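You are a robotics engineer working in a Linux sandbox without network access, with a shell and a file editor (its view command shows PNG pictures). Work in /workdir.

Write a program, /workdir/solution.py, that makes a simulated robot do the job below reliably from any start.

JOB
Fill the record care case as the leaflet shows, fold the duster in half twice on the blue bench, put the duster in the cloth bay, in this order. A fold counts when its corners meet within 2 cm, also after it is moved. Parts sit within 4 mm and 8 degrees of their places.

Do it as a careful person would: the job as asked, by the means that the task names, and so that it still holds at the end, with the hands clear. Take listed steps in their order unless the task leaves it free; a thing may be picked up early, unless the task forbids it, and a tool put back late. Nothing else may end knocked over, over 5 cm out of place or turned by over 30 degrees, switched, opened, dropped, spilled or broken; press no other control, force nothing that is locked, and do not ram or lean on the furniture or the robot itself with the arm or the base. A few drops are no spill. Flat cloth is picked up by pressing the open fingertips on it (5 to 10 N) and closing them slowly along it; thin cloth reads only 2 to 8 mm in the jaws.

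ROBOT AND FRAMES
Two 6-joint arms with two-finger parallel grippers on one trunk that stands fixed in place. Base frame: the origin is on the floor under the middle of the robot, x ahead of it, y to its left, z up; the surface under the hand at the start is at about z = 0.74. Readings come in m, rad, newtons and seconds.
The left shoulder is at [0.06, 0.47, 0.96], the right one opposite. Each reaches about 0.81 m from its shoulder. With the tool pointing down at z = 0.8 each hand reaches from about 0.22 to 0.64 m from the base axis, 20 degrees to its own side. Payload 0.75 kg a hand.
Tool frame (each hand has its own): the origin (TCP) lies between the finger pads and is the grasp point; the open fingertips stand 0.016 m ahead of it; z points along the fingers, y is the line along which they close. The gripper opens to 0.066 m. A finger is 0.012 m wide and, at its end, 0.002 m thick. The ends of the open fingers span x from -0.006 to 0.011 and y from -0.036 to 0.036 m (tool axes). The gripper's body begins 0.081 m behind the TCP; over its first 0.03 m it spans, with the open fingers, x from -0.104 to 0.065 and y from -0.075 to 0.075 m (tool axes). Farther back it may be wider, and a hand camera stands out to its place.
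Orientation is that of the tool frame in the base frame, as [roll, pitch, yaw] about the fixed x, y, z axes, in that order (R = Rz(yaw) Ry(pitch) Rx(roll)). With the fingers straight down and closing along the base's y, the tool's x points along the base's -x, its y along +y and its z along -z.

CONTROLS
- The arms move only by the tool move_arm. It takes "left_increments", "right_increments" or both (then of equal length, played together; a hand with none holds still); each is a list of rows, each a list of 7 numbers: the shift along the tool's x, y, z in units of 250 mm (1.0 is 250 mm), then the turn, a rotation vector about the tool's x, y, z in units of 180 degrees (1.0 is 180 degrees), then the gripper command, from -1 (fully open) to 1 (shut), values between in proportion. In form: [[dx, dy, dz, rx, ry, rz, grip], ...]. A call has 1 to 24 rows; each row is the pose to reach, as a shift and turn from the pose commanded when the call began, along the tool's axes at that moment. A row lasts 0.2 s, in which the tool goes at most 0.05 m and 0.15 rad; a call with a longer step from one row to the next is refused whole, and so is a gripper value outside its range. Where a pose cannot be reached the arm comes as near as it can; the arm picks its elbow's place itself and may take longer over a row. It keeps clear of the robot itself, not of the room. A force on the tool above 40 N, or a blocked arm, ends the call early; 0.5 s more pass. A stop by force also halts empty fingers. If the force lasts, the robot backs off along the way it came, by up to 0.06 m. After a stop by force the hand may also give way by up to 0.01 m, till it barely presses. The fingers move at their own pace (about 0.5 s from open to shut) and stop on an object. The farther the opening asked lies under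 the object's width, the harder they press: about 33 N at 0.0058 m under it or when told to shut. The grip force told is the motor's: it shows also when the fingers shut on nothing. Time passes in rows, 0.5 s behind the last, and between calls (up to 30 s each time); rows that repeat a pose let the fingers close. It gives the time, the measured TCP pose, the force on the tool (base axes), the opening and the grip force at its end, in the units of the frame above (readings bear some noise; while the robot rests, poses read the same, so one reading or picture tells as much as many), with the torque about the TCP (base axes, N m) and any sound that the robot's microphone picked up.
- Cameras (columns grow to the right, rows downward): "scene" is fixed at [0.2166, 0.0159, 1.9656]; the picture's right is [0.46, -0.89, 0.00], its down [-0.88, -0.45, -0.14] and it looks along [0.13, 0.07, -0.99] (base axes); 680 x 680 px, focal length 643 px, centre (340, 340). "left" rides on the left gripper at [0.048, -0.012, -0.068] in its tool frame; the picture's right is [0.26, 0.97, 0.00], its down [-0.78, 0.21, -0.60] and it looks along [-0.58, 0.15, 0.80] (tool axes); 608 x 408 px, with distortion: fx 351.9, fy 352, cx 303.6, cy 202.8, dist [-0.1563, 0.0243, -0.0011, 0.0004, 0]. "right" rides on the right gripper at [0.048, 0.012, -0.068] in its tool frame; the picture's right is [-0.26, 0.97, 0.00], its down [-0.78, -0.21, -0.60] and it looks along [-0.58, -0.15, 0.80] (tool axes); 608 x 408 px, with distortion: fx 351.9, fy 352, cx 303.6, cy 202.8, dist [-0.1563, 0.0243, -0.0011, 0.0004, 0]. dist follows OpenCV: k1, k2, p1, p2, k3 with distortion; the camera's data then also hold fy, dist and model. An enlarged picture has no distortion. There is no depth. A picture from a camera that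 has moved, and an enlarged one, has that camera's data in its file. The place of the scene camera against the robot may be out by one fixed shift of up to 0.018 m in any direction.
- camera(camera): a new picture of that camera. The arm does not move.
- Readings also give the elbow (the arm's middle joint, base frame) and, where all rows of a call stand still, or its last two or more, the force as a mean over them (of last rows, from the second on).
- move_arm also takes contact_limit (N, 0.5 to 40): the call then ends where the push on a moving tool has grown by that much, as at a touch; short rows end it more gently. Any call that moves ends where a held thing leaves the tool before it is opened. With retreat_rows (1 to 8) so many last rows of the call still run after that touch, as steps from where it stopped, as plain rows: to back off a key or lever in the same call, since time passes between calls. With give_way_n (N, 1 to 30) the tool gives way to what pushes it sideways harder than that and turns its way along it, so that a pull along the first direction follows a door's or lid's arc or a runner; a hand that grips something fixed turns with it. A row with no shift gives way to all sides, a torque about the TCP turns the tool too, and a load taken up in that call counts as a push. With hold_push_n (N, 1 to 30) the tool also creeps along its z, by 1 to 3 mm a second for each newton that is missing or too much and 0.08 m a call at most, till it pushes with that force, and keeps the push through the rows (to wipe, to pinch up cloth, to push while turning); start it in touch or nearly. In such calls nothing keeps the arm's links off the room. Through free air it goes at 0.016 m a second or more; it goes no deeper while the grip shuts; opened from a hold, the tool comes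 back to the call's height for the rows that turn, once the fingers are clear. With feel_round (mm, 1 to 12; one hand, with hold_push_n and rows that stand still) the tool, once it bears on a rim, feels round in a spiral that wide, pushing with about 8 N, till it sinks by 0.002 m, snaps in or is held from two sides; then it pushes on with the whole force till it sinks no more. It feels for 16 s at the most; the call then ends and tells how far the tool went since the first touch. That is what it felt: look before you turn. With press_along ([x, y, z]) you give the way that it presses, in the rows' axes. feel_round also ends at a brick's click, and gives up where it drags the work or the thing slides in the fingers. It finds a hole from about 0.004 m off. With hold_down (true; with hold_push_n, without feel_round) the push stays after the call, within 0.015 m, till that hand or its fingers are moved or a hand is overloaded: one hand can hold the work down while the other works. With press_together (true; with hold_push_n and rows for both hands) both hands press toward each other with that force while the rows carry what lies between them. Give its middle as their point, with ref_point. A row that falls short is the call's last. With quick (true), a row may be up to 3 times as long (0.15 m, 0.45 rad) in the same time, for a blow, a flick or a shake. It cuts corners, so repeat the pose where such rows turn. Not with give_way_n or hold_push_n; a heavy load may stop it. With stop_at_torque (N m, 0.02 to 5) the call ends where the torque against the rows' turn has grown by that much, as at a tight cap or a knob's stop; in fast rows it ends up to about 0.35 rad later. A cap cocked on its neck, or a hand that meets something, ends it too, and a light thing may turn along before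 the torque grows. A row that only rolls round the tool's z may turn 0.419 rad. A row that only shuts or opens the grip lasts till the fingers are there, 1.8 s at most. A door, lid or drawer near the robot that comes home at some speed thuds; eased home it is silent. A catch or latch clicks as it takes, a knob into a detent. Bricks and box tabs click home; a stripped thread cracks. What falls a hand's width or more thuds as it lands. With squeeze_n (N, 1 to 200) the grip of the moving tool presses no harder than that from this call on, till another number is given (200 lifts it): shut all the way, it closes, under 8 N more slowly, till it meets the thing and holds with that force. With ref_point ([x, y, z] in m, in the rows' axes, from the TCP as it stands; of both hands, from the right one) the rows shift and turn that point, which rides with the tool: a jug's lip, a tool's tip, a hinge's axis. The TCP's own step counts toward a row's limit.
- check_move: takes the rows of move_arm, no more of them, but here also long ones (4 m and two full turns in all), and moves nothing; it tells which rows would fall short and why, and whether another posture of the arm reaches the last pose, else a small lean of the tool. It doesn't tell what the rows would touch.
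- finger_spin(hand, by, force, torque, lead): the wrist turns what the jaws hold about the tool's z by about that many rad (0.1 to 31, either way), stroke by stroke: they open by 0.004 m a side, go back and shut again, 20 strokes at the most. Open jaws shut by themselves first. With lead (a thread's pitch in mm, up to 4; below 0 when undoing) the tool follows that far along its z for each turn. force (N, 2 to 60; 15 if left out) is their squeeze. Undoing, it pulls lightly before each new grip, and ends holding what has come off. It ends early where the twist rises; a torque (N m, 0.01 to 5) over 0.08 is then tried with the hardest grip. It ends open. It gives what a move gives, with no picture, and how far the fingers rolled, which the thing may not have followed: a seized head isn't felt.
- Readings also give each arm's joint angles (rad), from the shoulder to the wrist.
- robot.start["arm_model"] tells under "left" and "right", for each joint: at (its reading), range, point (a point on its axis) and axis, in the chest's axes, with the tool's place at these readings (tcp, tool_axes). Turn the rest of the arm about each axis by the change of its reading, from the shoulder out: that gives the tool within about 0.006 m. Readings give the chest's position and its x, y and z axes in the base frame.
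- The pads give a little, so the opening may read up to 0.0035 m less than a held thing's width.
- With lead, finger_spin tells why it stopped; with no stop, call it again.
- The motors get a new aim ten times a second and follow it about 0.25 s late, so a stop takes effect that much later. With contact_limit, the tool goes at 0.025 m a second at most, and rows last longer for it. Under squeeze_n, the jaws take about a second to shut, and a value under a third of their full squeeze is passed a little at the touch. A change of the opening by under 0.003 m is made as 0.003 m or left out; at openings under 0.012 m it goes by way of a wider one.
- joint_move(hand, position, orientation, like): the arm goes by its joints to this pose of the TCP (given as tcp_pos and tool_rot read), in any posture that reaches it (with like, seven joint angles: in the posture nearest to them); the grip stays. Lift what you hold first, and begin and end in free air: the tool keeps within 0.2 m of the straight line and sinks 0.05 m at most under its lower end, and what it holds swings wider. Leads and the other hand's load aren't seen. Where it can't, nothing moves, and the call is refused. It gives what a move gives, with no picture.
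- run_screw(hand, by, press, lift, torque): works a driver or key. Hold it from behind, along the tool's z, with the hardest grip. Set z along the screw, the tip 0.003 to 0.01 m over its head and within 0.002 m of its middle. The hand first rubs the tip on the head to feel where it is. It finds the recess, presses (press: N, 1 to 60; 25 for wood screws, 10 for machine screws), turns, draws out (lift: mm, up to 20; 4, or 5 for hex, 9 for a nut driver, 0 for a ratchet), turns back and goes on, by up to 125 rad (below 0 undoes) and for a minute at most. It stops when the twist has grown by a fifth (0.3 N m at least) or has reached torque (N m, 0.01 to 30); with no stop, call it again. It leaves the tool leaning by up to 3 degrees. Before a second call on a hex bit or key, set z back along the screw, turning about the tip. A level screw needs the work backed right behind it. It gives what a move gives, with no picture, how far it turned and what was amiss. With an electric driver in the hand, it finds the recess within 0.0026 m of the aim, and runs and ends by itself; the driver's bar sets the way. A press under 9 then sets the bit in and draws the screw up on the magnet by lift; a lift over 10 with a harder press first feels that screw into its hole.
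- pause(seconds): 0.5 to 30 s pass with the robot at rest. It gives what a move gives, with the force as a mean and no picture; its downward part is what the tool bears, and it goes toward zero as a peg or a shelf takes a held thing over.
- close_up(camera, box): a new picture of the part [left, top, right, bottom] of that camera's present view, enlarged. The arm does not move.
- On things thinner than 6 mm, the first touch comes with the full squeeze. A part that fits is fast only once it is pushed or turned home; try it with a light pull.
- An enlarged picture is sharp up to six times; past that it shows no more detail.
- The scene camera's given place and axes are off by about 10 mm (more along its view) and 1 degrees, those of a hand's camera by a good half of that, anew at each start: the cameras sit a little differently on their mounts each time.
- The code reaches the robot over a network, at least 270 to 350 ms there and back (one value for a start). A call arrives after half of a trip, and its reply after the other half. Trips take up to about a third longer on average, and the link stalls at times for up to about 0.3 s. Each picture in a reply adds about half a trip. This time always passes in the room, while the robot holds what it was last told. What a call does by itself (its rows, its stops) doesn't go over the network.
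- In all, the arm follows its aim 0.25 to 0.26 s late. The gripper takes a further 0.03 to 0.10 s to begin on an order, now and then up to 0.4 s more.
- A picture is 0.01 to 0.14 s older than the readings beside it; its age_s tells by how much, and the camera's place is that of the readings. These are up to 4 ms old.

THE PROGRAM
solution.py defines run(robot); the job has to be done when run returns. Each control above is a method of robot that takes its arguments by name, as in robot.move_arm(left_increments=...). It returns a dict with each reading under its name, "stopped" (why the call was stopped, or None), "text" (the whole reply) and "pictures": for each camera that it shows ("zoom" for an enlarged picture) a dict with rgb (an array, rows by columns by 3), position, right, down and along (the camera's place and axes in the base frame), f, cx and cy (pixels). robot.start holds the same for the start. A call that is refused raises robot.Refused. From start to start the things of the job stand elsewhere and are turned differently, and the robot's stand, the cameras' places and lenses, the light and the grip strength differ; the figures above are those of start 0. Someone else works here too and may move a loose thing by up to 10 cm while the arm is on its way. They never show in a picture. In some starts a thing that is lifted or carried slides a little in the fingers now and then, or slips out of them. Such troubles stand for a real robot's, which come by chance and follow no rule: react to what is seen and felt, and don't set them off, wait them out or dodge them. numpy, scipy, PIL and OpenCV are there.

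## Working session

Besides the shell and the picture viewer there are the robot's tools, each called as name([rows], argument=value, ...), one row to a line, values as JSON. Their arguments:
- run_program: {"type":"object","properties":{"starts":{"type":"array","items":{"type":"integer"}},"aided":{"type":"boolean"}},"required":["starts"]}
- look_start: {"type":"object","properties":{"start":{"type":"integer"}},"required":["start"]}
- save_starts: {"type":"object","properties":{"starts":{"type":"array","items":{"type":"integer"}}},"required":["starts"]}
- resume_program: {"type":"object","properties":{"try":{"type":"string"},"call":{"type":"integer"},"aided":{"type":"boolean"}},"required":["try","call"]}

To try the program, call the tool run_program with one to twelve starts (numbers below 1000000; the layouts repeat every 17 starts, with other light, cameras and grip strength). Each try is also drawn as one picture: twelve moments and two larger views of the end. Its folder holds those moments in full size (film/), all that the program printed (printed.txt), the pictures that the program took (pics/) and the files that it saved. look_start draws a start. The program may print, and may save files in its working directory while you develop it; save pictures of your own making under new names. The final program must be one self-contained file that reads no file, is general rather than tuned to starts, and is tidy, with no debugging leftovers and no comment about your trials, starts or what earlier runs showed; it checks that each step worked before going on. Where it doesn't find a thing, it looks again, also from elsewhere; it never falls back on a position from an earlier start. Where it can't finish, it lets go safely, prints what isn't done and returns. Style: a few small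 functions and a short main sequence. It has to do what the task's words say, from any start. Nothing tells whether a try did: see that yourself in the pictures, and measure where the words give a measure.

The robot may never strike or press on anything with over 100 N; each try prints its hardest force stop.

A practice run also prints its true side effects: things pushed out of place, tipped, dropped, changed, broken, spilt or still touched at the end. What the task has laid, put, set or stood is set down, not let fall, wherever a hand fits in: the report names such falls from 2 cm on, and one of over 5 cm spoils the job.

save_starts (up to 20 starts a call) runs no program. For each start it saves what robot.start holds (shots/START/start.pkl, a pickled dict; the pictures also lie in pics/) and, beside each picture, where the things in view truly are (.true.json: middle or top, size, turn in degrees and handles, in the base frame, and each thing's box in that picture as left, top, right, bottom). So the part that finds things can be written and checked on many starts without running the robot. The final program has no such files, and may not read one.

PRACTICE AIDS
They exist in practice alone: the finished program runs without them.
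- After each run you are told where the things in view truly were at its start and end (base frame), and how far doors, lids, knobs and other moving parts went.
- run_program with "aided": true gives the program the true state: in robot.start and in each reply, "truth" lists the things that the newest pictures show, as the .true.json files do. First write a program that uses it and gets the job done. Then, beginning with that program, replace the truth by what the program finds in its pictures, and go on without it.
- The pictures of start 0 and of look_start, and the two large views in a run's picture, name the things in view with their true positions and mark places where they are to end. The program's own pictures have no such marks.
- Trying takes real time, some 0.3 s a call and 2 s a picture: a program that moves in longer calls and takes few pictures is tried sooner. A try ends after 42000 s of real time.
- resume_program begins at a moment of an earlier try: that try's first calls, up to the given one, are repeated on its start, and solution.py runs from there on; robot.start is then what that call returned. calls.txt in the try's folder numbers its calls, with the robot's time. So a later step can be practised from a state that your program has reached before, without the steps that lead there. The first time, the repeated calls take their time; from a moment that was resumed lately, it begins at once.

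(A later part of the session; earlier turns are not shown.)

```bash
cd /workdir && cat src/70_main.py src/30_arm.py && cat build.sh e41.py e65.py co.py trc.py
```

```text
# ---------------------------------------------------------------- the job

def get_ready(robot, arms):
    """Clear the fixed camera's view, find the case, and calibrate both arms on it."""
    for aside in (0.24, 0.34, 0.14):
        for arm in arms:
            persist(arm.jump, arm.parking(aside))
        with suppress(Unfinished):
            scene = Scene(robot)
            break
    else:
        raise Unfinished("the case was not found")
    for arm in arms:
        calibrate(arm, scene.case)
    return scene


def give_up(arm):
    """Set down what the hand holds, let go and lift the hand clear."""
    def rows(heights):
        return {arm.side + "_increments": [arm.row(raised(arm.aim, height)) for height in heights]}

    with suppress(arm.robot.Refused):
        if arm.grip == 0:
            arm.robot.move_arm(**rows(np.linspace(-0.01, -0.24, 24)), contact_limit=15)
            arm.grip = min(arm.opening + 2 * EASE + 0.004, OPEN)
            arm.robot.move_arm(**rows([0, 0, 0]))
        if arm.T[2, 3] < SAFE:
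            arm.robot.move_arm(**rows(np.linspace(0.01, 0.12, 12)))


def run(robot):
    arms = [Arm(robot, "left"), Arm(robot, "right")]
    steps = {"fill the case": pack, "fold the duster twice": fold_twice, "put the duster in its bay": stow}
    try:
        scene = get_ready(robot, arms)
        for name, step in list(steps.items()):
            step(scene, arms)
            del steps[name]
    except (Unfinished, Retry, robot.Refused) as trouble:
        for arm in arms:
            give_up(arm)
        print("Stopped: %s. Not done: %s." % (trouble, "; ".join(steps)))

# ---------------------------------------------------------------- the arms

UPPER, FORE, HAND, CRANK = np.hypot(0.05955, 0.3), 0.3, 0.1997, np.arctan2(0.05955, 0.3)
OPEN = 0.066
SAFE = BENCH + 0.16
MOUNTS = {"left": pose((0.0476, -0.0125, -0.0677), (-0.5435, -0.4178, 1.2642)),
          "right": pose((0.0475, 0.0125, -0.0668), (-0.4484, -0.5820, 1.7592))}
GIVE = np.array([0, 3.7, 3, 6, 10, 0]) / 1000  # of the joints, in rad for a newton metre
ERROR_SIGMA = np.repeat([0.015, 0.05, 0.02, 0.02, 0.004, 0.007], 3)


def forward(q):
    """Tool pose from the shoulder for six joint angles."""
    upper = pose(turn=(0, 0, q[0])) @ pose(turn=(0, q[1] + CRANK, 0)) @ pose((0, 0, UPPER), (0, q[2] - CRANK, 0))
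    return upper @ pose((0, 0, FORE), (0, 0, q[3])) @ pose(turn=(0, q[4], 0)) @ pose((0, 0, HAND), (0, 0, q[5]))


def backward(T):
    """Joint angles for a tool pose from the shoulder; the elbow stays a little bent where it is out of reach."""
    wrist = T[:3, 3] - HAND * T[:3, 2]
    bend = np.arccos(np.clip((wrist @ wrist - UPPER ** 2 - FORE ** 2) / (2 * UPPER * FORE), -1, 0.96))
    waist = np.arctan2(wrist[1], wrist[0])
    lean = np.arctan2(np.hypot(*wrist[:2]), wrist[2]) - np.arctan2(FORE * np.sin(bend), UPPER + FORE * np.cos(bend))
    M = (pose(turn=(0, 0, waist)) @ pose(turn=(0, lean + bend, 0))).T @ T
    return np.array([waist, lean - CRANK, bend + CRANK, np.arctan2(M[1, 2], M[0, 2]),
                     np.arccos(np.clip(M[2, 2], -1, 1)), np.arctan2(M[2, 1], -M[2, 0])])


def moments(q, load):
    """Torque on the shoulder from the arm and its load, and on the elbow and the wrist from the load alone."""
    elbow = UPPER * np.sin(q[1] + CRANK)
    wrist, reach = elbow + FORE * np.sin(q[1] + q[2]), np.hypot(*forward(q)[:2, 3])
    return np.array([0, 8 * elbow + 7.9 * wrist + (3.4 + load) * reach, load * (reach - elbow), 0, load * (reach - wrist), 0])


def friction_lead(q, direction, load):
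    """How far the joints' aim has to lie from q to hold them there (direction 0) or to move them on (+-1)."""
    torque = moments(q, load)
    band = (3, 12.5, 7.5, 1.5, 4.5, 2.5) + torque * (0, 1.2, 0.5, 0, 2, 0)
    return band * direction / 1000 - GIVE * torque - (0, 0, 0.005, 0, 0, 0)


def sweep(start, end, pace=1.0):
    """A path on which all joints turn evenly."""
    count = int(np.abs((end - start) / (0.07, 0.1, 0.13, 0.12, 0.12, 0.12)).max() / pace) + 1
    return [start + (end - start) * (k + 1) / count for k in range(count)]


def finger_corners(opening, side):
    """Corners of the wedge that holds one finger, in the tool frame."""
    tip = grid((-0.006, 0.011), (0, 0.003), (0.016,))
    root = grid((-0.031, 0.035), (0, 0.032), (-0.052,))
    return (np.vstack([tip, root]) + (0, opening / 2, 0)) * (1, side, 1)


class Arm:
    """One arm, moved and read in the room frame."""

    def __init__(self, robot, side):
        self.robot, self.side = robot, side
        self.shoulder = pose(np.add(robot.start["arm_model"][side]["point"][1], robot.start["chest position"]))
        self.errors = np.zeros(18)  # joint offsets, then shift and turn of the arm's foot and of its camera
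        self.trim = np.zeros(6)  # what the joints need on top of their lead, as learnt at the present spot
        self.bench = None  # the bench's colour in its camera
        self.grip, self.load = OPEN, 0.0
        self.read(robot.start)
        self.aim = self.told

    def read(self, reply):
        turn = Rotation.from_euler("xyz", reply[self.side + "_tool_rot"]).as_rotvec()
        self.told = pose(reply[self.side + "_tcp_pos"], turn)
        self.opening = reply[self.side + "_opening"]
        self.force = np.array(reply[self.side + "_force"])

    @property
    def q(self):
        return backward(inv(self.shoulder) @ self.told)

    @property
    def T(self):
        return self.place(self.q)

    @property
    def foot(self):
        """The shoulder's place in the room frame."""
        return self.shoulder @ pose(self.errors[6:9], self.errors[9:12])

    def place(self, q):
        return self.foot @ forward(q + self.errors[:6])

    def joints(self, T):
        return backward(inv(self.foot) @ T) - self.errors[:6]

    def reaches(self, T):
        q = self.joints(T)
        return abs(q[0]) < 1.5 and -0.6 < q[1] < 1.19 and 0.55 < q[2] < 2.65 and abs(q[3]) < 1.7 and 0.3 < q[4] < 2.1 and abs(q[5]) < 2.9

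    def eye(self, told):
        """True pose of the hand camera from the pose told with a picture."""
        mount = MOUNTS[self.side]
        q = backward(inv(self.shoulder) @ told @ inv(mount))
        return self.place(q) @ pose(self.errors[12:15], self.errors[15:]) @ mount

    def look(self):
        view = View(self.robot.camera(camera=self.side)["pictures"][self.side])
        self.told = view.told @ inv(MOUNTS[self.side])
        view.T, view.bench = self.eye(view.told), view.bench if self.bench is None else self.bench
        for side in (-1, 1):
            corners = finger_corners(self.opening, side)
            share = np.linspace(0, 1, 8)[:, None, None, None]
            points = (corners[:4, None] * (1 - share) + corners[None, 4:] * share).reshape(-1, 3)
            pixels = view.project(apply(self.T, points)).astype(np.int32)
            cv2.fillConvexPoly(view.hidden, cv2.convexHull(pixels), 1)
        return view

    def jump(self, T):
        """Go through free air by the robot's own planning, which also sets the aim anew."""
        self.aim = self.shoulder @ forward(self.joints(T))
        angles = Rotation.from_matrix(self.aim[:3, :3]).as_euler("xyz")
        check([self], self.robot.joint_move(hand=self.side, position=self.aim[:3, 3].tolist(), orientation=angles.tolist()))

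    def row(self, aim):
        return [*(twist(inv(self.aim) @ aim) / np.repeat([0.25, np.pi], 3)).tolist(), float(1 - 2 * self.grip / OPEN)]

    def lead(self, q, direction):
        return q + friction_lead(q, direction, self.load) + self.trim

    def leads(self, path, rest):
        """Joint aims that lead each joint along a path against its friction; at rest the lead is taken off."""
        steps = np.diff([self.q] + path, axis=0)
        steps += 0.3 * (path[-1] - self.q) * (len(path) < 9)
        aims = [self.lead(q, np.clip(step / 0.0008, -1, 1)) for q, step in zip(path, steps)]
        return aims + [aims[-1]] * 2 + [self.lead(path[-1], 0)] if rest else aims

    def follow(self, path, rest=True):
        play({self: self.leads(path, rest)})

    def line(self, start, goal, step):
        gap = twist(inv(start) @ goal)
        count = int(max(np.linalg.norm(gap[:3]) / step, np.linalg.norm(gap[3:]) / 0.11)) + 1
        return [self.joints(blend(start, goal, (k + 1) / count)) for k in range(count)]

    def move(self, *goals, step=0.03, rest=True):
        """Go straight from pose to pose."""
        self.follow([q for leg in zip((self.T, *goals), goals) for q in self.line(*leg, step)], rest)

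    def lower(self, start, goal, step=0.002):
        """Come from start to goal in one steady move, as small corrections stick and jump; gives what it is off."""
        self.follow(self.line(self.T, start, 0.008) + self.line(start, goal, step))
        return (self.T - goal)[:3, 3]

    def settle(self, start, goal, tolerance, tries=3):
        """Come down like that through free air, learning the joints' friction, till it ends near enough."""
        for _ in range(tries):
            off = self.lower(start, goal, 0.003)
            self.trim = self.trim + np.clip(0.6 * (self.joints(goal) - self.q), -0.006, 0.006)
            if np.linalg.norm(off * (1, 1, 0.6)) < tolerance:
                return

    def swing(self, goal):
        """Go to a pose high above the bench by turning all joints evenly."""
        self.follow(sweep(self.q, self.joints(goal)))

    def stay(self, grips, **options):
        """Keep the aim while the jaws go through these openings."""
        self.grip = grips[-1]
        rows = [[0.0] * 6 + [float(1 - 2 * grip / OPEN)] for grip in grips]
        check([self], self.robot.move_arm(**{self.side + "_increments": rows}, **options))

    def parking(self, aside=0.24):
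        out = np.sign(self.shoulder[1, 3])
        return tool(self.shoulder[:3, 3] + (0.2, aside * out, 0.04), 0.6 * out)


def check(arms, reply):
    """Take the readings of a call. One that ended early leaves the arms resting where they got to."""
    for arm in arms:
        arm.read(reply)
    if reply["stopped"] or "out of reach" in reply["text"]:
        for arm in arms:
            arm.aim = arm.shoulder @ forward(arm.lead(arm.q, 0))
        raise Retry(reply["stopped"] or "out of reach")


def play(aims):
    """Play each arm's list of joint aims as rows, all in step."""
    rows = {arm: [arm.aim] for arm in aims}
    for angles in zip(*aims.values()):
        legs = {arm: (rows[arm][-1], arm.shoulder @ forward(q)) for arm, q in zip(aims, angles)}
        steps = np.array([twist(inv(start) @ end) for start, end in legs.values()]).reshape(-1, 2, 3)
        count = int((np.linalg.norm(steps, axis=-1) / (0.047, 0.14)).max()) + 1
        for arm, leg in legs.items():
            rows[arm] += [blend(*leg, (k + 1) / count) for k in range(count)]
    for first in range(1, max(map(len, rows.values()), default=0), 24):
        batch = {arm: poses[first:first + 24] for arm, poses in rows.items()}
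        check(batch, arm.robot.move_arm(**{arm.side + "_increments": [arm.row(T) for T in batch[arm]] for arm in batch}))
        for arm in batch:
            arm.aim = batch[arm][-1]


def viewpoints(arm, case, count):
    """Poses from which the hand camera sees the case, as unlike in their joint angles as can be."""
    mount, options = MOUNTS[arm.side][:3, 3], []
    middle, sight = apply(case, (0, -0.07, FOAM)), unit(np.array([-0.42, mount[1], 0.9]))
    for yaw, tilt, roll in product(np.radians(np.arange(-120, 121, 10)), np.arange(-0.45, 0.7, 0.18), (-0.35, 0, 0.35)):
        turned = tool((0, 0, 0), yaw, tilt) @ pose(turn=roll * sight)
        for distance in np.arange(0.22, 0.8, 0.06):
            T = pose(middle - apply(turned, mount + distance * sight)) @ turned
            if 0.25 < T[0, 3] < middle[0] + 0.1 and SAFE < T[2, 3] < SAFE + 0.2 and arm.reaches(T) and arm.joints(T)[4] < 1.9:
                options.append((distance + 0.1 * abs(tilt + 0.2), T))
    if len(options) < count:
        raise Unfinished("the %s hand has no view of the case" % arm.side)
    options.sort(key=lambda option: option[0])
    poses = [T for cost, T in options if cost < options[0][0] + 0.18]
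    angles, chosen = np.array([arm.joints(T) for T in poses]) * (2, 3, 2, 1.5, 1.5, 0.6), [0]
    while len(chosen) < count:
        chosen.append(np.linalg.norm(angles[:, None] - angles[chosen], axis=-1).min(1).argmax())
    order = [chosen.pop(0)]
    while chosen:
        order.append(chosen.pop(np.linalg.norm(angles[chosen] - angles[order[-1]], axis=1).argmin()))
    return [poses[k] for k in order]


def solve_errors(arm, case, sightings):
    """Set the arm's errors to those that best explain how its camera saw the case."""
    def misfit(errors):
        arm.errors = errors
        gaps = [root @ twist(inv(arm.eye(told) @ seen) @ case) for told, seen, root in sightings]
        return np.r_[np.ravel(gaps), errors / ERROR_SIGMA]

    arm.errors = least_squares(misfit, arm.errors, loss="soft_l1", f_scale=3, x_scale=ERROR_SIGMA, max_nfev=12).x


def sight_case(view, guess):
    """The case as the camera sees it, with the weight of that sighting; None if it is not found."""
    seen, share, information = fit_case(view, guess)
    if share < 0.7:
        return None
    spread = np.linalg.inv(information + np.eye(6)) + np.diag(np.repeat([1.5e-4, 4e-4], 3) ** 2)
    return view.told, inv(view.T) @ seen, np.linalg.cholesky(np.linalg.inv(spread)).T


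def calibrate(arm, case, count=8):
    """Find the arm's errors from pictures of the case."""
    views, sightings = [], []
    for T in viewpoints(arm, case, count):
        with suppress(Retry):
            arm.swing(T)
        views.append(arm.look())
        guess = case if len(sightings) > 2 else match_case(views[-1], case[:2, 3], 0.09, heading(case) + np.arange(-0.2, 0.21, 0.05))
        sightings += filter(None, [sight_case(views[-1], guess)])
        if sightings:
            solve_errors(arm, case, sightings)
    for view in views:
        view.T = arm.eye(view.told)
    sightings = list(filter(None, [sight_case(view, case) for view in views]))
    if len(sightings) < 5:
        raise Unfinished("the %s hand's camera did not find the case" % arm.side)
    solve_errors(arm, case, sightings)
    arm.bench = np.median([view.bench for view in views], axis=0)
    arm.swing(arm.parking())
    arm.jump(arm.parking())
#!/bin/bash
# build.sh [experiment.py] : src -> solution.py (with the harness if an experiment is named)
cd /workdir; python3 idx.py; cat src/*.py > core.py
if [ -n "$1" ]; then cat core.py dev.py "$@" > solution.py; else cp core.py solution.py; fi
python3 -m py_compile solution.py
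wrap('stow',lambda r,S,arms: note('DONE'))
run=harness(run)

SECOND_FOLD=SECOND_FOLD._replace(insets=(0.0145,0.012),pushes=(25,12))
def stroke(arm,touch,creep,push,first):
    path=[arm.joints(reaching(arm,t,True)) for t in np.linspace(touch,touch+creep,11)]
    if not np.any(creep): return [first]*11
    way=np.clip((path[-1]-path[0])/0.008,-1,1); way[1]=1
    return [pushing(arm.lead(q,way),push) for q in path]
def brief(S,label,*arms):
    S.robot.camera(camera='scene'); c=apply(inv(S.case),truth_corners(S.robot,S))[:,:2]
    note('PEEK',label,[(a.side[0],mm(a.opening).item(),round(a.force[2].item())) for a in arms],*tips(S,*arms),'far',mi(c[0]),mi(c[3]-c[0]),'near',mi(c[1]),mi(c[2]-c[1]))
_pinch=pinch; TRIAL=[0]; V=[]
def pinch(scene,touches,opening,pushes,creep=0):
    if opening<0.042: return _pinch(scene,touches,opening,pushes,creep)
    right,left=touches
    if not V: V.append(variant(2))
    creep=np.zeros(6)
    if V[0]==0: creep[0]=opening/2
    else: touches={a:t+(0,0,0,0,0,0.012) for a,t in touches.items()}
    aims=press(scene,touches,opening,pushes)
    rows={a:stroke(a,t,creep,p,aims[a]) for (a,t),p in zip(touches.items(),pushes)}
    for k in [*range(11),10]: set_jaws({a:rows[a][k] for a in rows},opening*(1-k/10))
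    carry({arm: [present_touch(arm, touch[3]) + (0, 0, 0.01, 0, 0, 0)] for arm, touch in touches.items()}, 0.004)
    left.look(); brief(scene,'shut',left,right); TRIAL[0]+=1
    if TRIAL[0]>=3: return
    down={a:a.leads(a.line(a.T,reaching(a,t+creep,True),0.003)[-3:],False) for a,t in touches.items()}
    down={a:d+[pushing(d[-1],p*s) for s in (0.5,1,1)] for (a,d),p in zip(down.items(),pushes)}; play(down)
    rows={a:stroke(a,t+creep,-1.2*creep,p,down[a][-1]) for (a,t),p in zip(touches.items(),pushes)}
    for k in range(1,11): set_jaws({a:rows[a][k] for a in rows},1.2*opening*k/10)
    raise Retry('trial')

def peek(S,label,*arms):
    for a in arms: a.look()
    S.robot.camera(camera='scene'); note('PEEK',label,[(a.side[0],mm(a.opening).item(),round(a.force[2].item())) for a in arms],*tips(S,*arms),mi(apply(inv(S.case),truth_corners(S.robot,S))[:,:2]))
def cloth_only(robot):
    arms=[Arm(robot,'left'),Arm(robot,'right')]
    S=get_ready(robot,arms); KEEP['case']=S.case
    for a in arms: KEEP[a.side]=a.errors; KEEP[a.side+'_bench']=a.bench
    v=S.zoom(apply(S.case,(0.15,0,0)),0.38); S.find_leaflet(v); S.find_parts(v,PARTS)
    return S,arms
def main(robot):
    S,arms=cloth_only(robot)
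    with suppress(Unfinished): fold_twice(S,arms)
run=harness(main)

# tracing wrappers for the cloth
def mm(v): return (np.asarray(v)*1000).round(1)
def mi(v): return str((np.asarray(v)*1000).round().astype(int).tolist()).replace(' ','')
def wrap(name,after=None,before=None,owner=None):
    f=getattr(owner,name) if owner else globals()[name]
    def g(*a,**k):
        if before: before(*a,**k)
        r=f(*a,**k)
        if after: after(r,*a,**k)
        return r
    if owner: setattr(owner,name,g)
    else: globals()[name]=g
def truth_corners(robot,S): return apply(room(robot,S),np.array(thing(robot,'duster')['own_corners']))
def tcorners(S,label='',half=0.26,at=(0.02,0.26,0)):
    robot=S.robot; v=S.zoom(apply(S.case,at),half)
    if not robot.truth: return
    t=thing(robot,'duster'); c=truth_corners(robot,S); KEEP.setdefault('corners',{})[v.n]=c
    d=np.linalg.norm(c[:,None]-c,axis=-1)*1000
    note('TRUE',label,mi(apply(inv(S.case),c)),'d',d[np.triu_indices(4,1)].round().astype(int),'top',t['top_z']); return c
def variant(n):
    f='/workdir/cache/variant'; k=int(open(f).read()) if os.path.exists(f) else 0; open(f,'w').write(str(k+1)); note('VARIANT',k%n); return k%n
def packed(robot,pat,jump=True):
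    S,L,R=resumed(robot,pat); S.places={p:S.pocket(p) for p in PARTS}; S.leaflet=None; S.duster=None
    if jump:
        L.jump(L.parking()); R.jump(R.parking()); S.find_leaflet(S.zoom(apply(S.case,(0.15,0,0)),0.38))
    return S,L,R
def _sd(r,S,a):
    extra=''
    if S.robot.truth:
        c=truth_corners(S.robot,S); d=np.linalg.norm(c[:,None,:2]-r[:,:2],axis=-1); extra='off '+mi(c[:,:2]-r[d.argmin(1),:2])
    note('see',a.side[0],mi(apply(inv(S.case),r)[:,:2]),'spans',mi(spans(r)),extra)
wrap('see_duster',_sd)
wrap('release',lambda r,S,arms: tcorners(S,'released'))
wrap('pinch',lambda r,S,t,o,p,c=0: note('pinched',[(a.side[0],mm(a.opening).item()) for a in t]))
wrap('press',lambda r,S,t,o,p: note('pressed',[(a.side[0],mi(present_touch(a,0)[:3]-t[a][:3]),'roll',round(a.T[2,1],3),'lean',present_touch(a,0)[4].round(2).item(),a.force[2].round().item()) for a in t]))
wrap('slide',before=lambda S,a,s,g: note('slide',mi(apply(inv(S.case),s[:3])),s[3].round(2),'->',mi(apply(inv(S.case),g[:3])),g[3].round(2)))
wrap('in_bay',lambda r,S,a: (tcorners(S,'END',0.16,(0,0.06,0)),note('IN_BAY',r)))
wrap('release',before=lambda S,arms: sys.exc_info()[1] and note('RETRY cloth',repr(sys.exc_info()[1])[:100],[a.opening for a in arms]))
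def which(robot):
    """the run whose log holds the moment that is resumed"""
    import glob
    I=pickle.load(open('/workdir/cache/index.pkl','rb')); I.pop('done'); r=robot.start
    K=np.array([np.r_[k[0]/1000,k[1],k[2]] for k in I]); return list(I.values())[np.linalg.norm(K-np.r_[r['clock']/1000,r['left_tcp_pos'],r['right_tcp_pos']],axis=1).argmin()]
def tips(S,*arms): return [mi(apply(inv(S.case),present_touch(a,0)[:3])) for a in arms]
SC=[]
wrap('fold_twice',before=lambda S,arms: (SC.append(S),note('PACKED')))
wrap('duster_moved',lambda r,S: r and note('MOVED'))
wrap('give_up',before=lambda a: a.side=='left' and note(traceback.format_exc()))
def _carry(r,routes,*a):
    S=SC and SC[-1]
    if S and S.robot.truth and len(routes)==2 and min(a.T[2,3] for a in routes)>BENCH+0.1:
        S.robot.camera(camera='scene'); note('LIFTED',*tips(S,*routes),mi(apply(inv(S.case),truth_corners(S.robot,S))))
wrap('carry',_carry)
wrap('corner_tip',lambda r,S,a,g,i: note('tip',mi(r-g)))
def _pj(r,S,t,o,p,c=0): [S.robot.close_up(camera=a.side,box=[200,0,500,225]) for a in t]
wrap('pinch',_pj)
```

```bash
cd /workdir && cat sc.sh pe.sh sm.sh; cat dev.py; cat tr.py | head -80
```

```text
#!/bin/bash
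# sc.sh RUN : cloth summary
for d in /workdir/runs/$1*; do echo "== $(basename $d) packing: $(grep -c PLAN $d/notes.txt) moves, $(grep -c 'SINK False' $d/notes.txt) misses, retries: $(grep 'RETRY' $d/notes.txt | grep -v 'RETRY cloth' | sed -E 's/.*RETRY //; s/Retry\(//; s/ open.*//' | cut -c1-50 | tr '\n' ';')"
sed -n '/PACKED/,$p' $d/notes.txt | grep -E "^\[.*(PACKED|slide|pinched|TRUE|RETRY|REPLY|IN_BAY|DONE)" | grep -v "left the tool" | awk '/slide/{s=1; printf "slide; "; next} /TRUE/&&s{s=0; next} {print}' | sed -E "s/^\[([0-9]+) [0-9]+\]/\1/; s/TRUE (released|END) .* d /\1 /; s/[(),']//g; s/  +/ /g" | cut -c1-100 | tr '\n' ';'; echo; grep -E "Error|\.Unfinished|\.Retry" $d/notes.txt | cut -c1-150; done
#!/bin/bash
for d in /workdir/runs/$1*; do echo "== $(basename $d) $(grep -o 'VARIANT.*' $d/notes.txt)"; sed -n '/LIFTED/,$p' $d/notes.txt | grep -E "PEEK|TRUE|\] tip|pinched \[\('r', [0-9.]+\)\]|RETRY" | sed -E "s/^\[([0-9]+) [0-9]+\]/\1/; s/[()']//g; s/, / /g; s/  +/ /g; s/TRUE //" | cut -c1-140; done
#!/bin/bash
# sm.sh RUN : short summary of every start of a run
for d in /workdir/runs/$1*; do echo "== $(basename $d)"; grep -E "PLAN|SINK False|RETRY|REPLY|Error|\.Unfinished|\.Retry|END|cpu" $d/notes.txt | grep -v "REPLY.*None \['stops" | sed -E 's/ q \[.*//; s/ at \[.*//; s/ cost / /; s/PLAN //; s/ tilt / t/; s/right/R/; s/left/L/; s/^\[([0-9]+) [0-9]+\]/\1/; s/Retry\(//; s/ insert / /; s/.*SINK False/x SINK/' | cut -c1-110 | awk '{k=$2 $3 $4; if (k !~ /RETRY/) k=$2 $3; c[k]++; if (c[k]<=4 || $2=="SINK") printf "%s; ", ($2=="SINK"?"x":$0)}' ; echo; done

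# ======== development harness (not part of the final program)
import pickle, time, traceback, sys
LOG=[]; NOTE=open('notes.txt','w')
np.set_printoptions(precision=4,suppress=True,linewidth=200)
CLOCK=[0.0,0]
def note(*a): print('[%d %.0f]'%(CLOCK[1],CLOCK[0]),*a,file=NOTE,flush=True)
class Spy:
    def __init__(s,robot): s._r=robot; s.start=robot.start; s.Refused=robot.Refused; s.truth=robot.start.get('truth')
    def __getattr__(s,name):
        f=getattr(s._r,name)
        def call(**kw):
            r=f(**kw); CLOCK[1]+=1; CLOCK[0]=r.get('clock',CLOCK[0]); s.last=r
            if r.get('truth'): s.truth=list({t['name']:t for t in (s.truth or [])+r['truth']}.values())
            LOG.append(dict(n=CLOCK[1],call=name,kw=kw,r={k:v for k,v in r.items() if k!='pictures'}))
            extra=[l for l in r['text'].split('\n') if not l.startswith(('clock','left_','right_','chest','taken')) and 'joints allow' not in l and 'times; it' not in l and 'stops so far' not in l]
            if r['stopped'] or extra: note('REPLY',name,*([r['stopped']] if r['stopped'] else extra))
            return r
        return call
VIEWS=[]
_vi=View.__init__
def _vinit(s,pic):
    _vi(s,pic); s.n=CLOCK[1]; VIEWS.append(s); s.meta={k:v for k,v in pic.items() if k!='rgb'}
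    if len(VIEWS)>22: o=VIEWS[-20]; o.rgb=o.smooth=None; o.hidden=np.packbits(o.hidden); o.packed=True
View.__init__=_vinit
KEEP={}
def thing(robot,name): return [t for t in robot.truth if t['name']==name][0]
def harness(main):
    def run(robot):
        t0=time.process_time(); spy=Spy(robot)
        try: main(spy)
        except Exception: note(traceback.format_exc()); print(traceback.format_exc().splitlines()[-1][:150])
        finally:
            note('cpu',time.process_time()-t0)
            pickle.dump(dict(log=LOG,keep=KEEP,start={k:v for k,v in robot.start.items() if k!='pictures'},views=[dict(n=v.n,T=v.T,bench=v.bench,meta=v.meta,hidden=v.hidden if getattr(v,'packed',0) else np.packbits(v.hidden)) for v in VIEWS]),open('log.pkl','wb'))
    return run
import os, hashlib
def setup(robot,sides=('left','right')):
    """park, find the case, calibrate (cached between dev runs)"""
    arms={s:Arm(robot,s) for s in ('left','right')}
    for a in arms.values(): a.jump(a.parking())
    S=Scene(robot); KEEP['case']=S.case; note('case',S.case[:3,3],heading(S.case))
    for s in sides:
        a=arms[s]; calibrate(a,S.case); KEEP[s+'_bench']=a.bench
        note(s,np.degrees(a.errors[:6]),a.errors[6:9]*1000,np.degrees(a.errors[9:12]),a.errors[12:15]*1000,np.degrees(a.errors[15:])); KEEP[s]=a.errors
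    return S,arms['left'],arms['right']
def room(robot,S):
    """true base frame -> room frame"""
    c=thing(robot,'cloth bay'); return S.case@inv(flat(*c['top'][:2],BENCH,np.radians(c['yaw']+90))@pose((0,-0.084,0)))
def resumed(robot,pat):
    """arms and scene of an earlier try"""
    import glob
    D=pickle.load(open(sorted(glob.glob('/workdir/runs/%s*'%pat))[0]+'/log.pkl','rb')); now=robot.start
    robot.start={**D['start'],**now}; arms=[Arm(robot,s) for s in ('left','right')]
    for a in arms: a.bench=KEEP[a.side+'_bench']=D['keep'].get(a.side+'_bench'); a.errors=KEEP[a.side]=D['keep'].get(a.side,np.zeros(18)); a.grip=0 if now[a.side+'_gripper_force']>5 else min(a.opening,OPEN)
    S=Scene.__new__(Scene); S.robot=robot; S.places={}; S.failed=[]; S.case=KEEP['case']=D['keep']['case']; v=D['views'][0]
    S.whole=View(dict(v['meta'],rgb=np.zeros((680,680,3),np.uint8))); VIEWS.pop(); S.whole.T=v['T']; KEEP['resumed']=pat; S.edge=S.case[0,3]-0.148
    for a in arms:
        last=[l for l in D['log'] if l['r'].get('clock')==now['clock']]
        a.aim=a.shoulder@forward(a.lead(a.q,0))
    return S,*arms

# tracing wrappers
def short(p): return ''.join(w[0] for w in p.name.split())
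def mm(v): return (np.asarray(v)*1000).round(1)
def wrap(name,after=None,before=None,owner=None):
    f=getattr(owner,name) if owner else globals()[name]
    def g(*a,**k):
        if before: before(*a,**k)
        r=f(*a,**k)
        if after: after(r,*a,**k)
        return r
    if owner: setattr(owner,name,g)
    else: globals()[name]=g
FITS=KEEP.setdefault('fits',[]); LAST={}
def terr(a,p,T):
    if not a.robot.last.get('truth'): return ''
    t=[t for t in a.robot.last['truth'] if t['name']==p.name]
    if not t: return 'nt'
    if 'W' not in LAST: LAST['W']=KEEP['case']@inv(flat(0.4,-0.355 if thing(a.robot,'blue bench')['top'][1]<0 else -0.155,BENCH))
    c=apply(LAST['W'],t[0]['centre']); e=apply(T,p.middle)-c; y=yaw_tool(a); KEEP.setdefault('truth',[]).append((CLOCK[1],p.name,c,t[0],a.T)); return 'TRUE-ERR',mm(apply(flat(0,0,0,-y),e)).tolist()
def yaw_tool(a): u=np.cross(a.T[:3,1],(0,0,1)); return np.arctan2(u[1],u[0])
def tiltof(T): return np.degrees(np.arccos(np.clip(abs(T[2,2]),0,1))).round(1)
wrap('plan_move',lambda r,S,arms,p: note('PLAN',short(r.part),r.put.__name__,r.grasp.arm.side,'cost %.2f'%r.cost,'tilt',tiltof(r.grasp.T),'at',mm(S.places[r.part][:2,3]),'to',mm(r.goal[:3,3]),'q',np.degrees(r.grasp.arm.joints(r.goal@inv(r.grasp.held))).round()))
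def _fp(r,v,p,T,*a,**k):
    LAST['m']=max(r[1],LAST.get('m',0)) if LAST.get('n')==v.n else r[1]; LAST['n']=v.n
wrap('fit_part',_fp)
wrap('see_part',lambda r,S,a,p,g: (FITS.append((LAST['n'],p.name,r)),note(' see_part',mm((r-g)[:3,3]),'m %.2f'%LAST['m'],*terr(a,p,r))))
wrap('see_held',lambda r,v,a,p,h: (FITS.append((v.n,p.name,a.T@r)),note(' held',mm((a.T@r-a.T@h)[:3,3]),'tilt',tiltof(a.T@r),'m %.2f'%LAST['m'],'open',a.opening,*terr(a,p,a.T@r),'prior',*terr(a,p,a.T@h)[1:])))
wrap('fit_case',lambda r,*a,**k: LAST.update(share=r[1]))
wrap('see_case',lambda r,S,v,g,pl: (FITS.append((v.n,'case',r)),note(' case',mm(apply(r,(0,-0.1,0))-apply(g,(0,-0.1,0))),'tilt',tiltof(r),'share %.2f'%LAST['share'])))
wrap('move',lambda r,a,*g,**k: note('  move',mm((a.T-g[-1])[:3,3]),'z',mm(a.T[2,3]-BENCH),'F',a.force),owner=Arm)
wrap('stay',lambda r,a,g,**k: note('  jaws',mm(g[-1]),mm(a.opening)),owner=Arm)
def _sv(r,S,arms,lost=None):
    KEEP.setdefault('places',{})[[v.n for v in VIEWS if v.meta['f']>700][-1]]=(S.case,{p.name:T for p,T in S.places.items()})
    note('SURVEY',[(short(p),mm((inv(S.pocket(p))@S.places[p])[:2,3]).tolist()) for p in PARTS if support(S.case,S.places[p][:3,3])>BENCH],'case',mm(S.case[:2,3]),np.degrees(heading(S.case)).round(1))
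wrap('survey',_sv)

wrap('withdraw',before=lambda S,arms,m,h: note('RETRY',short(m.part),repr(sys.exc_info()[1])[:110],'open',m.grasp.arm.opening,[f.name for f in traceback.extract_tb(sys.exc_info()[2])][1:4] if sys.exc_info()[2] else ''))
wrap('lower',lambda r,a,s,g,*k,**kw: note('  lower',mm(r),'z',mm(a.T[2,3]-BENCH),'F',a.force),owner=Arm)
wrap('sink',lambda r,*a: note('SINK',r))
def _ss(r,view,part,home):
    s=fit_part(view,part.sunk(),home,0.001,0.02,rise=0.0005); ps=[fit_part(view,part.sunk(),raised(home,z),0.002,0.1,rise=0.002) for z in (0.004,0.008,DEPTH)]; p=max(ps,key=lambda f:f[1])
    FITS.append((view.n,part.name,r)); KEEP.setdefault('seated',[]).append((view.n,part.name,home))
    note('SEATED',short(part),r is home,'m %.2f'%s[1],mm((s[0]-home)[:3,3]),'perch %.2f'%p[1],mm((p[0]-home)[:3,3]),tiltof(p[0]))
wrap('see_seated',_ss)
def axis(T): return (np.degrees(np.arccos(T[2,2])).round().item(),np.degrees(bearing(T[:3,2])).round().item())
wrap('inspect',lambda r,S,arms,p: (FITS.append((LAST['n'],p.name,S.places[p])),note('INSPECT',short(p),mm(apply(S.places[p],p.middle)),axis(S.places[p]),'m %.2f'%LAST['m'],'was',mm(apply(LAST['was'],p.middle)),axis(LAST['was']),'true',S.robot.truth and mm(apply(room(S.robot,S),thing(S.robot,p.name)['centre'])))),before=lambda S,arms,p: LAST.update(was=S.places[p]))
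def _gr(S,robot,arms):
    KEEP['case']=S.case; note('case',S.case[:3,3],heading(S.case))
    for a in arms: KEEP[a.side]=a.errors; KEEP[a.side+'_bench']=a.bench
wrap('get_ready',_gr)
```

```bash
cd /workdir && cat t47.py; for r in 143 144 146; do python3 t47.py $r | cut -c1-170; done
```

```text
from tools import *
import re,sys
out=[]
for d in sum([rd(p) for p in sys.argv[1:]],[]):
    if not os.path.exists(d+'/log.pkl'): continue
    t=open(d+'/notes.txt').read(); pr=re.findall(r"\[(\d+) \d+\] pressed \[\('r'.*'l'",t)
    if len(pr)<(1 if 'resumed' in load(d)['keep'] else 2): continue
    n=int(pr[-1] if 'resumed' in load(d)['keep'] else pr[1]); D=load(d); L,R=arms_of(d); case=D['keep']['case']
    after=re.search(r"\[%d \d+\] pressed.*?\[(\d+) \d+\] pinched \[\('r', ([\d.]+)\), \('l', ([\d.]+).*?TRUE released (\S+) d \[(.*?)\] top (\S+)"%n,t,re.S)
    if not after: continue
    rows=[]
    for l in D['log']:
        if n<=l['n']<int(after[1]) and l['call']=='move_arm':
            R.read(l['r']); L.read(l['r']); rows.append([np.r_[apply(inv(case),present_touch(a,1.57)[:3])*1000,a.opening*1000,a.force,a.T[2,1]] for a in (R,L)])
    rows=np.array(rows); ks=[k for k in D['keep']['corners'] if k<n]
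    if not ks: continue
    c=apply(inv(case),D['keep']['corners'][max(ks)])*1000
    out.append((float(after[3]),'%s max %3d R %s L %s | Rin %.0f Rx %4.1f | L top %4.1f bot %4.1f Lx %4.1f %4.1f z %.1f roll %3.0f F %.0f %.0f %.0f'%(d.split('/')[-1].replace('start',''),max(map(int,after[5].split())),after[2],after[3],rows[0,0,1]-c[:,1].mean()+149.7,rows[0,0,0]-c[:,0].mean()-(c[[0,3],1].mean()-c[[1,2],1].mean())/2,c[:2,1].mean()-rows[0,1,1],c[2:,1].mean()-rows[0,1,1],rows[0,1,0]-c[:2,0].mean(),rows[0,1,0]-c[2:,0].mean(),rows[0,1,2],rows[0,1,7]*1000,rows[0,1,6],rows[len(rows)//2,1,6],rows[-1,1,6])))
for o in sorted(out): print(o[1])
143_105 max  50 R 2.4 L 2.6 | Rin 14 Rx -1.6 | L top 11.9 bot 11.9 Lx  1.5  1.0 z 0.5 roll  -1 F 26 4 30
143_112 max   8 R 2.2 L 2.6 | Rin 14 Rx -0.9 | L top 11.2 bot  9.7 Lx  2.4  1.4 z 1.1 roll  -7 F 29 35 31
143_110 max   9 R 2.3 L 2.7 | Rin 14 Rx -1.7 | L top 10.6 bot 10.6 Lx  2.3  1.8 z 0.3 roll  -5 F 27 32 33
143_107 max   6 R 1.8 L 2.8 | Rin 19 Rx -1.1 | L top 11.4 bot  9.4 Lx  1.5  3.0 z 1.6 roll  -5 F 27 33 34
143_108 max   5 R 1.6 L 3.0 | Rin 19 Rx -1.9 | L top 11.5 bot 10.0 Lx  1.3  3.8 z 2.1 roll  -6 F 26 30 32
143_109 max   5 R 1.5 L 3.0 | Rin 20 Rx -0.4 | L top 11.6 bot  8.6 Lx  2.3  3.8 z 1.7 roll  -1 F 29 5 29
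143_115 max   4 R 2.2 L 3.0 | Rin 20 Rx  0.8 | L top 10.5 bot  9.0 Lx  2.8  3.3 z 1.8 roll  -7 F 27 30 32
143_113 max   8 R 1.6 L 3.3 | Rin 18 Rx -0.9 | L top 10.0 bot  8.4 Lx  3.4  4.4 z 2.0 roll  -3 F 30 35 36
143_104 max   4 R 1.8 L 3.4 | Rin 21 Rx -1.7 | L top 12.3 bot 10.3 Lx -0.7  1.3 z 1.0 roll   2 F 28 2 35
143_111 max   4 R 2.3 L 3.4 | Rin 17 Rx -1.2 | L top 11.3 bot  9.8 Lx  1.9  1.9 z 1.1 roll  -1 F 31 4 33
143_114 max   4 R 2.9 L 3.5 | Rin 18 Rx -1.5 | L top 11.7 bot 11.2 Lx  2.0  2.5 z 0.9 roll   0 F 29 31 34
143_106 max   6 R 1.6 L 4.6 | Rin 18 Rx -2.4 | L top 12.0 bot  9.5 Lx  0.1  1.6 z 0.3 roll   0 F 27 28 29
144_120 max 100 R 2.2 L 1.7 | Rin 19 Rx  0.7 | L top 11.3 bot 10.8 Lx  4.3  1.7 z 2.4 roll  -3 F 28 4 32
144_119 max 115 R 2.2 L 1.9 | Rin 18 Rx -1.5 | L top 11.1 bot 11.1 Lx  0.4 -1.1 z 0.9 roll   1 F 30 30 32
144_124 max  94 R 1.9 L 1.9 | Rin 18 Rx  0.2 | L top 12.0 bot 10.0 Lx  1.8  4.3 z 2.3 roll  -5 F 31 34 32
144_117 max   7 R 1.5 L 2.3 | Rin 19 Rx -2.0 | L top  9.8 bot  9.8 Lx  1.8  0.8 z 1.8 roll  -3 F 28 4 32
144_118 max   8 R 2.3 L 2.5 | Rin 19 Rx -1.3 | L top 11.1 bot 10.1 Lx  4.1  3.6 z 2.0 roll  -7 F 32 28 33
144_127 max   9 R 2.1 L 2.9 | Rin 19 Rx  0.5 | L top 11.0 bot  9.0 Lx  0.6  2.1 z 1.2 roll   1 F 30 27 32
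144_116 max   5 R 2.1 L 3.0 | Rin 19 Rx -1.0 | L top 12.3 bot  7.8 Lx -0.6  2.9 z 1.0 roll  -0 F 31 29 32
144_125 max   3 R 2.4 L 3.0 | Rin 18 Rx -2.1 | L top 10.7 bot  8.7 Lx  0.3  0.3 z 1.4 roll  -0 F 30 31 28
144_126 max  46 R 1.6 L 3.0 | Rin 14 Rx -3.3 | L top 12.8 bot 12.9 Lx  0.4  1.4 z 0.9 roll  -1 F 27 32 29
144_122 max   4 R 1.6 L 3.2 | Rin 17 Rx -2.1 | L top 11.8 bot 11.3 Lx  2.6  3.1 z 1.2 roll  -3 F 30 28 33
144_121 max  16 R 1.6 L 3.3 | Rin 19 Rx -2.9 | L top 10.9 bot  7.9 Lx -0.7  1.3 z 0.2 roll   0 F 29 28 34
144_123 max   8 R 1.8 L 5.3 | Rin 18 Rx -2.0 | L top 10.7 bot 11.2 Lx -0.0  0.5 z -0.4 roll  -1 F 28 29 31
146_131 max 199 R 1.6 L 1.8 | Rin 20 Rx -0.4 | L top 10.0 bot 10.5 Lx  1.3  0.3 z 1.5 roll  -0 F 19 17 22
146_133 max 163 R 1.5 L 1.9 | Rin 21 Rx  0.9 | L top 11.9 bot 11.9 Lx  2.5  1.0 z 1.0 roll  -1 F 20 16 17
146_134 max  74 R 1.8 L 1.9 | Rin 30 Rx  0.4 | L top -18.5 bot  6.5 Lx -8.2  9.8 z 0.8 roll   3 F 18 17 15
146_129 max  46 R 1.6 L 2.0 | Rin 23 Rx -1.0 | L top  3.4 bot 11.9 Lx  4.3 -4.7 z 1.6 roll  -6 F 20 21 21
146_128 max   5 R 2.1 L 2.4 | Rin 21 Rx -0.8 | L top 11.4 bot 10.9 Lx  2.2  1.2 z 1.6 roll  -2 F 21 19 20
146_130 max   8 R 1.6 L 2.8 | Rin 20 Rx -0.7 | L top 11.9 bot 11.4 Lx  2.6  2.6 z 2.2 roll  -7 F 19 20 22
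146_135 max   4 R 1.7 L 2.9 | Rin 21 Rx -2.8 | L top 11.8 bot  8.3 Lx -1.8  0.3 z 2.1 roll  -1 F 21 18 24
146_132 max   4 R 2.3 L 3.4 | Rin 22 Rx -2.6 | L top 11.7 bot 10.2 Lx -0.6 -0.6 z 1.7 roll  -3 F 19 3 20
```

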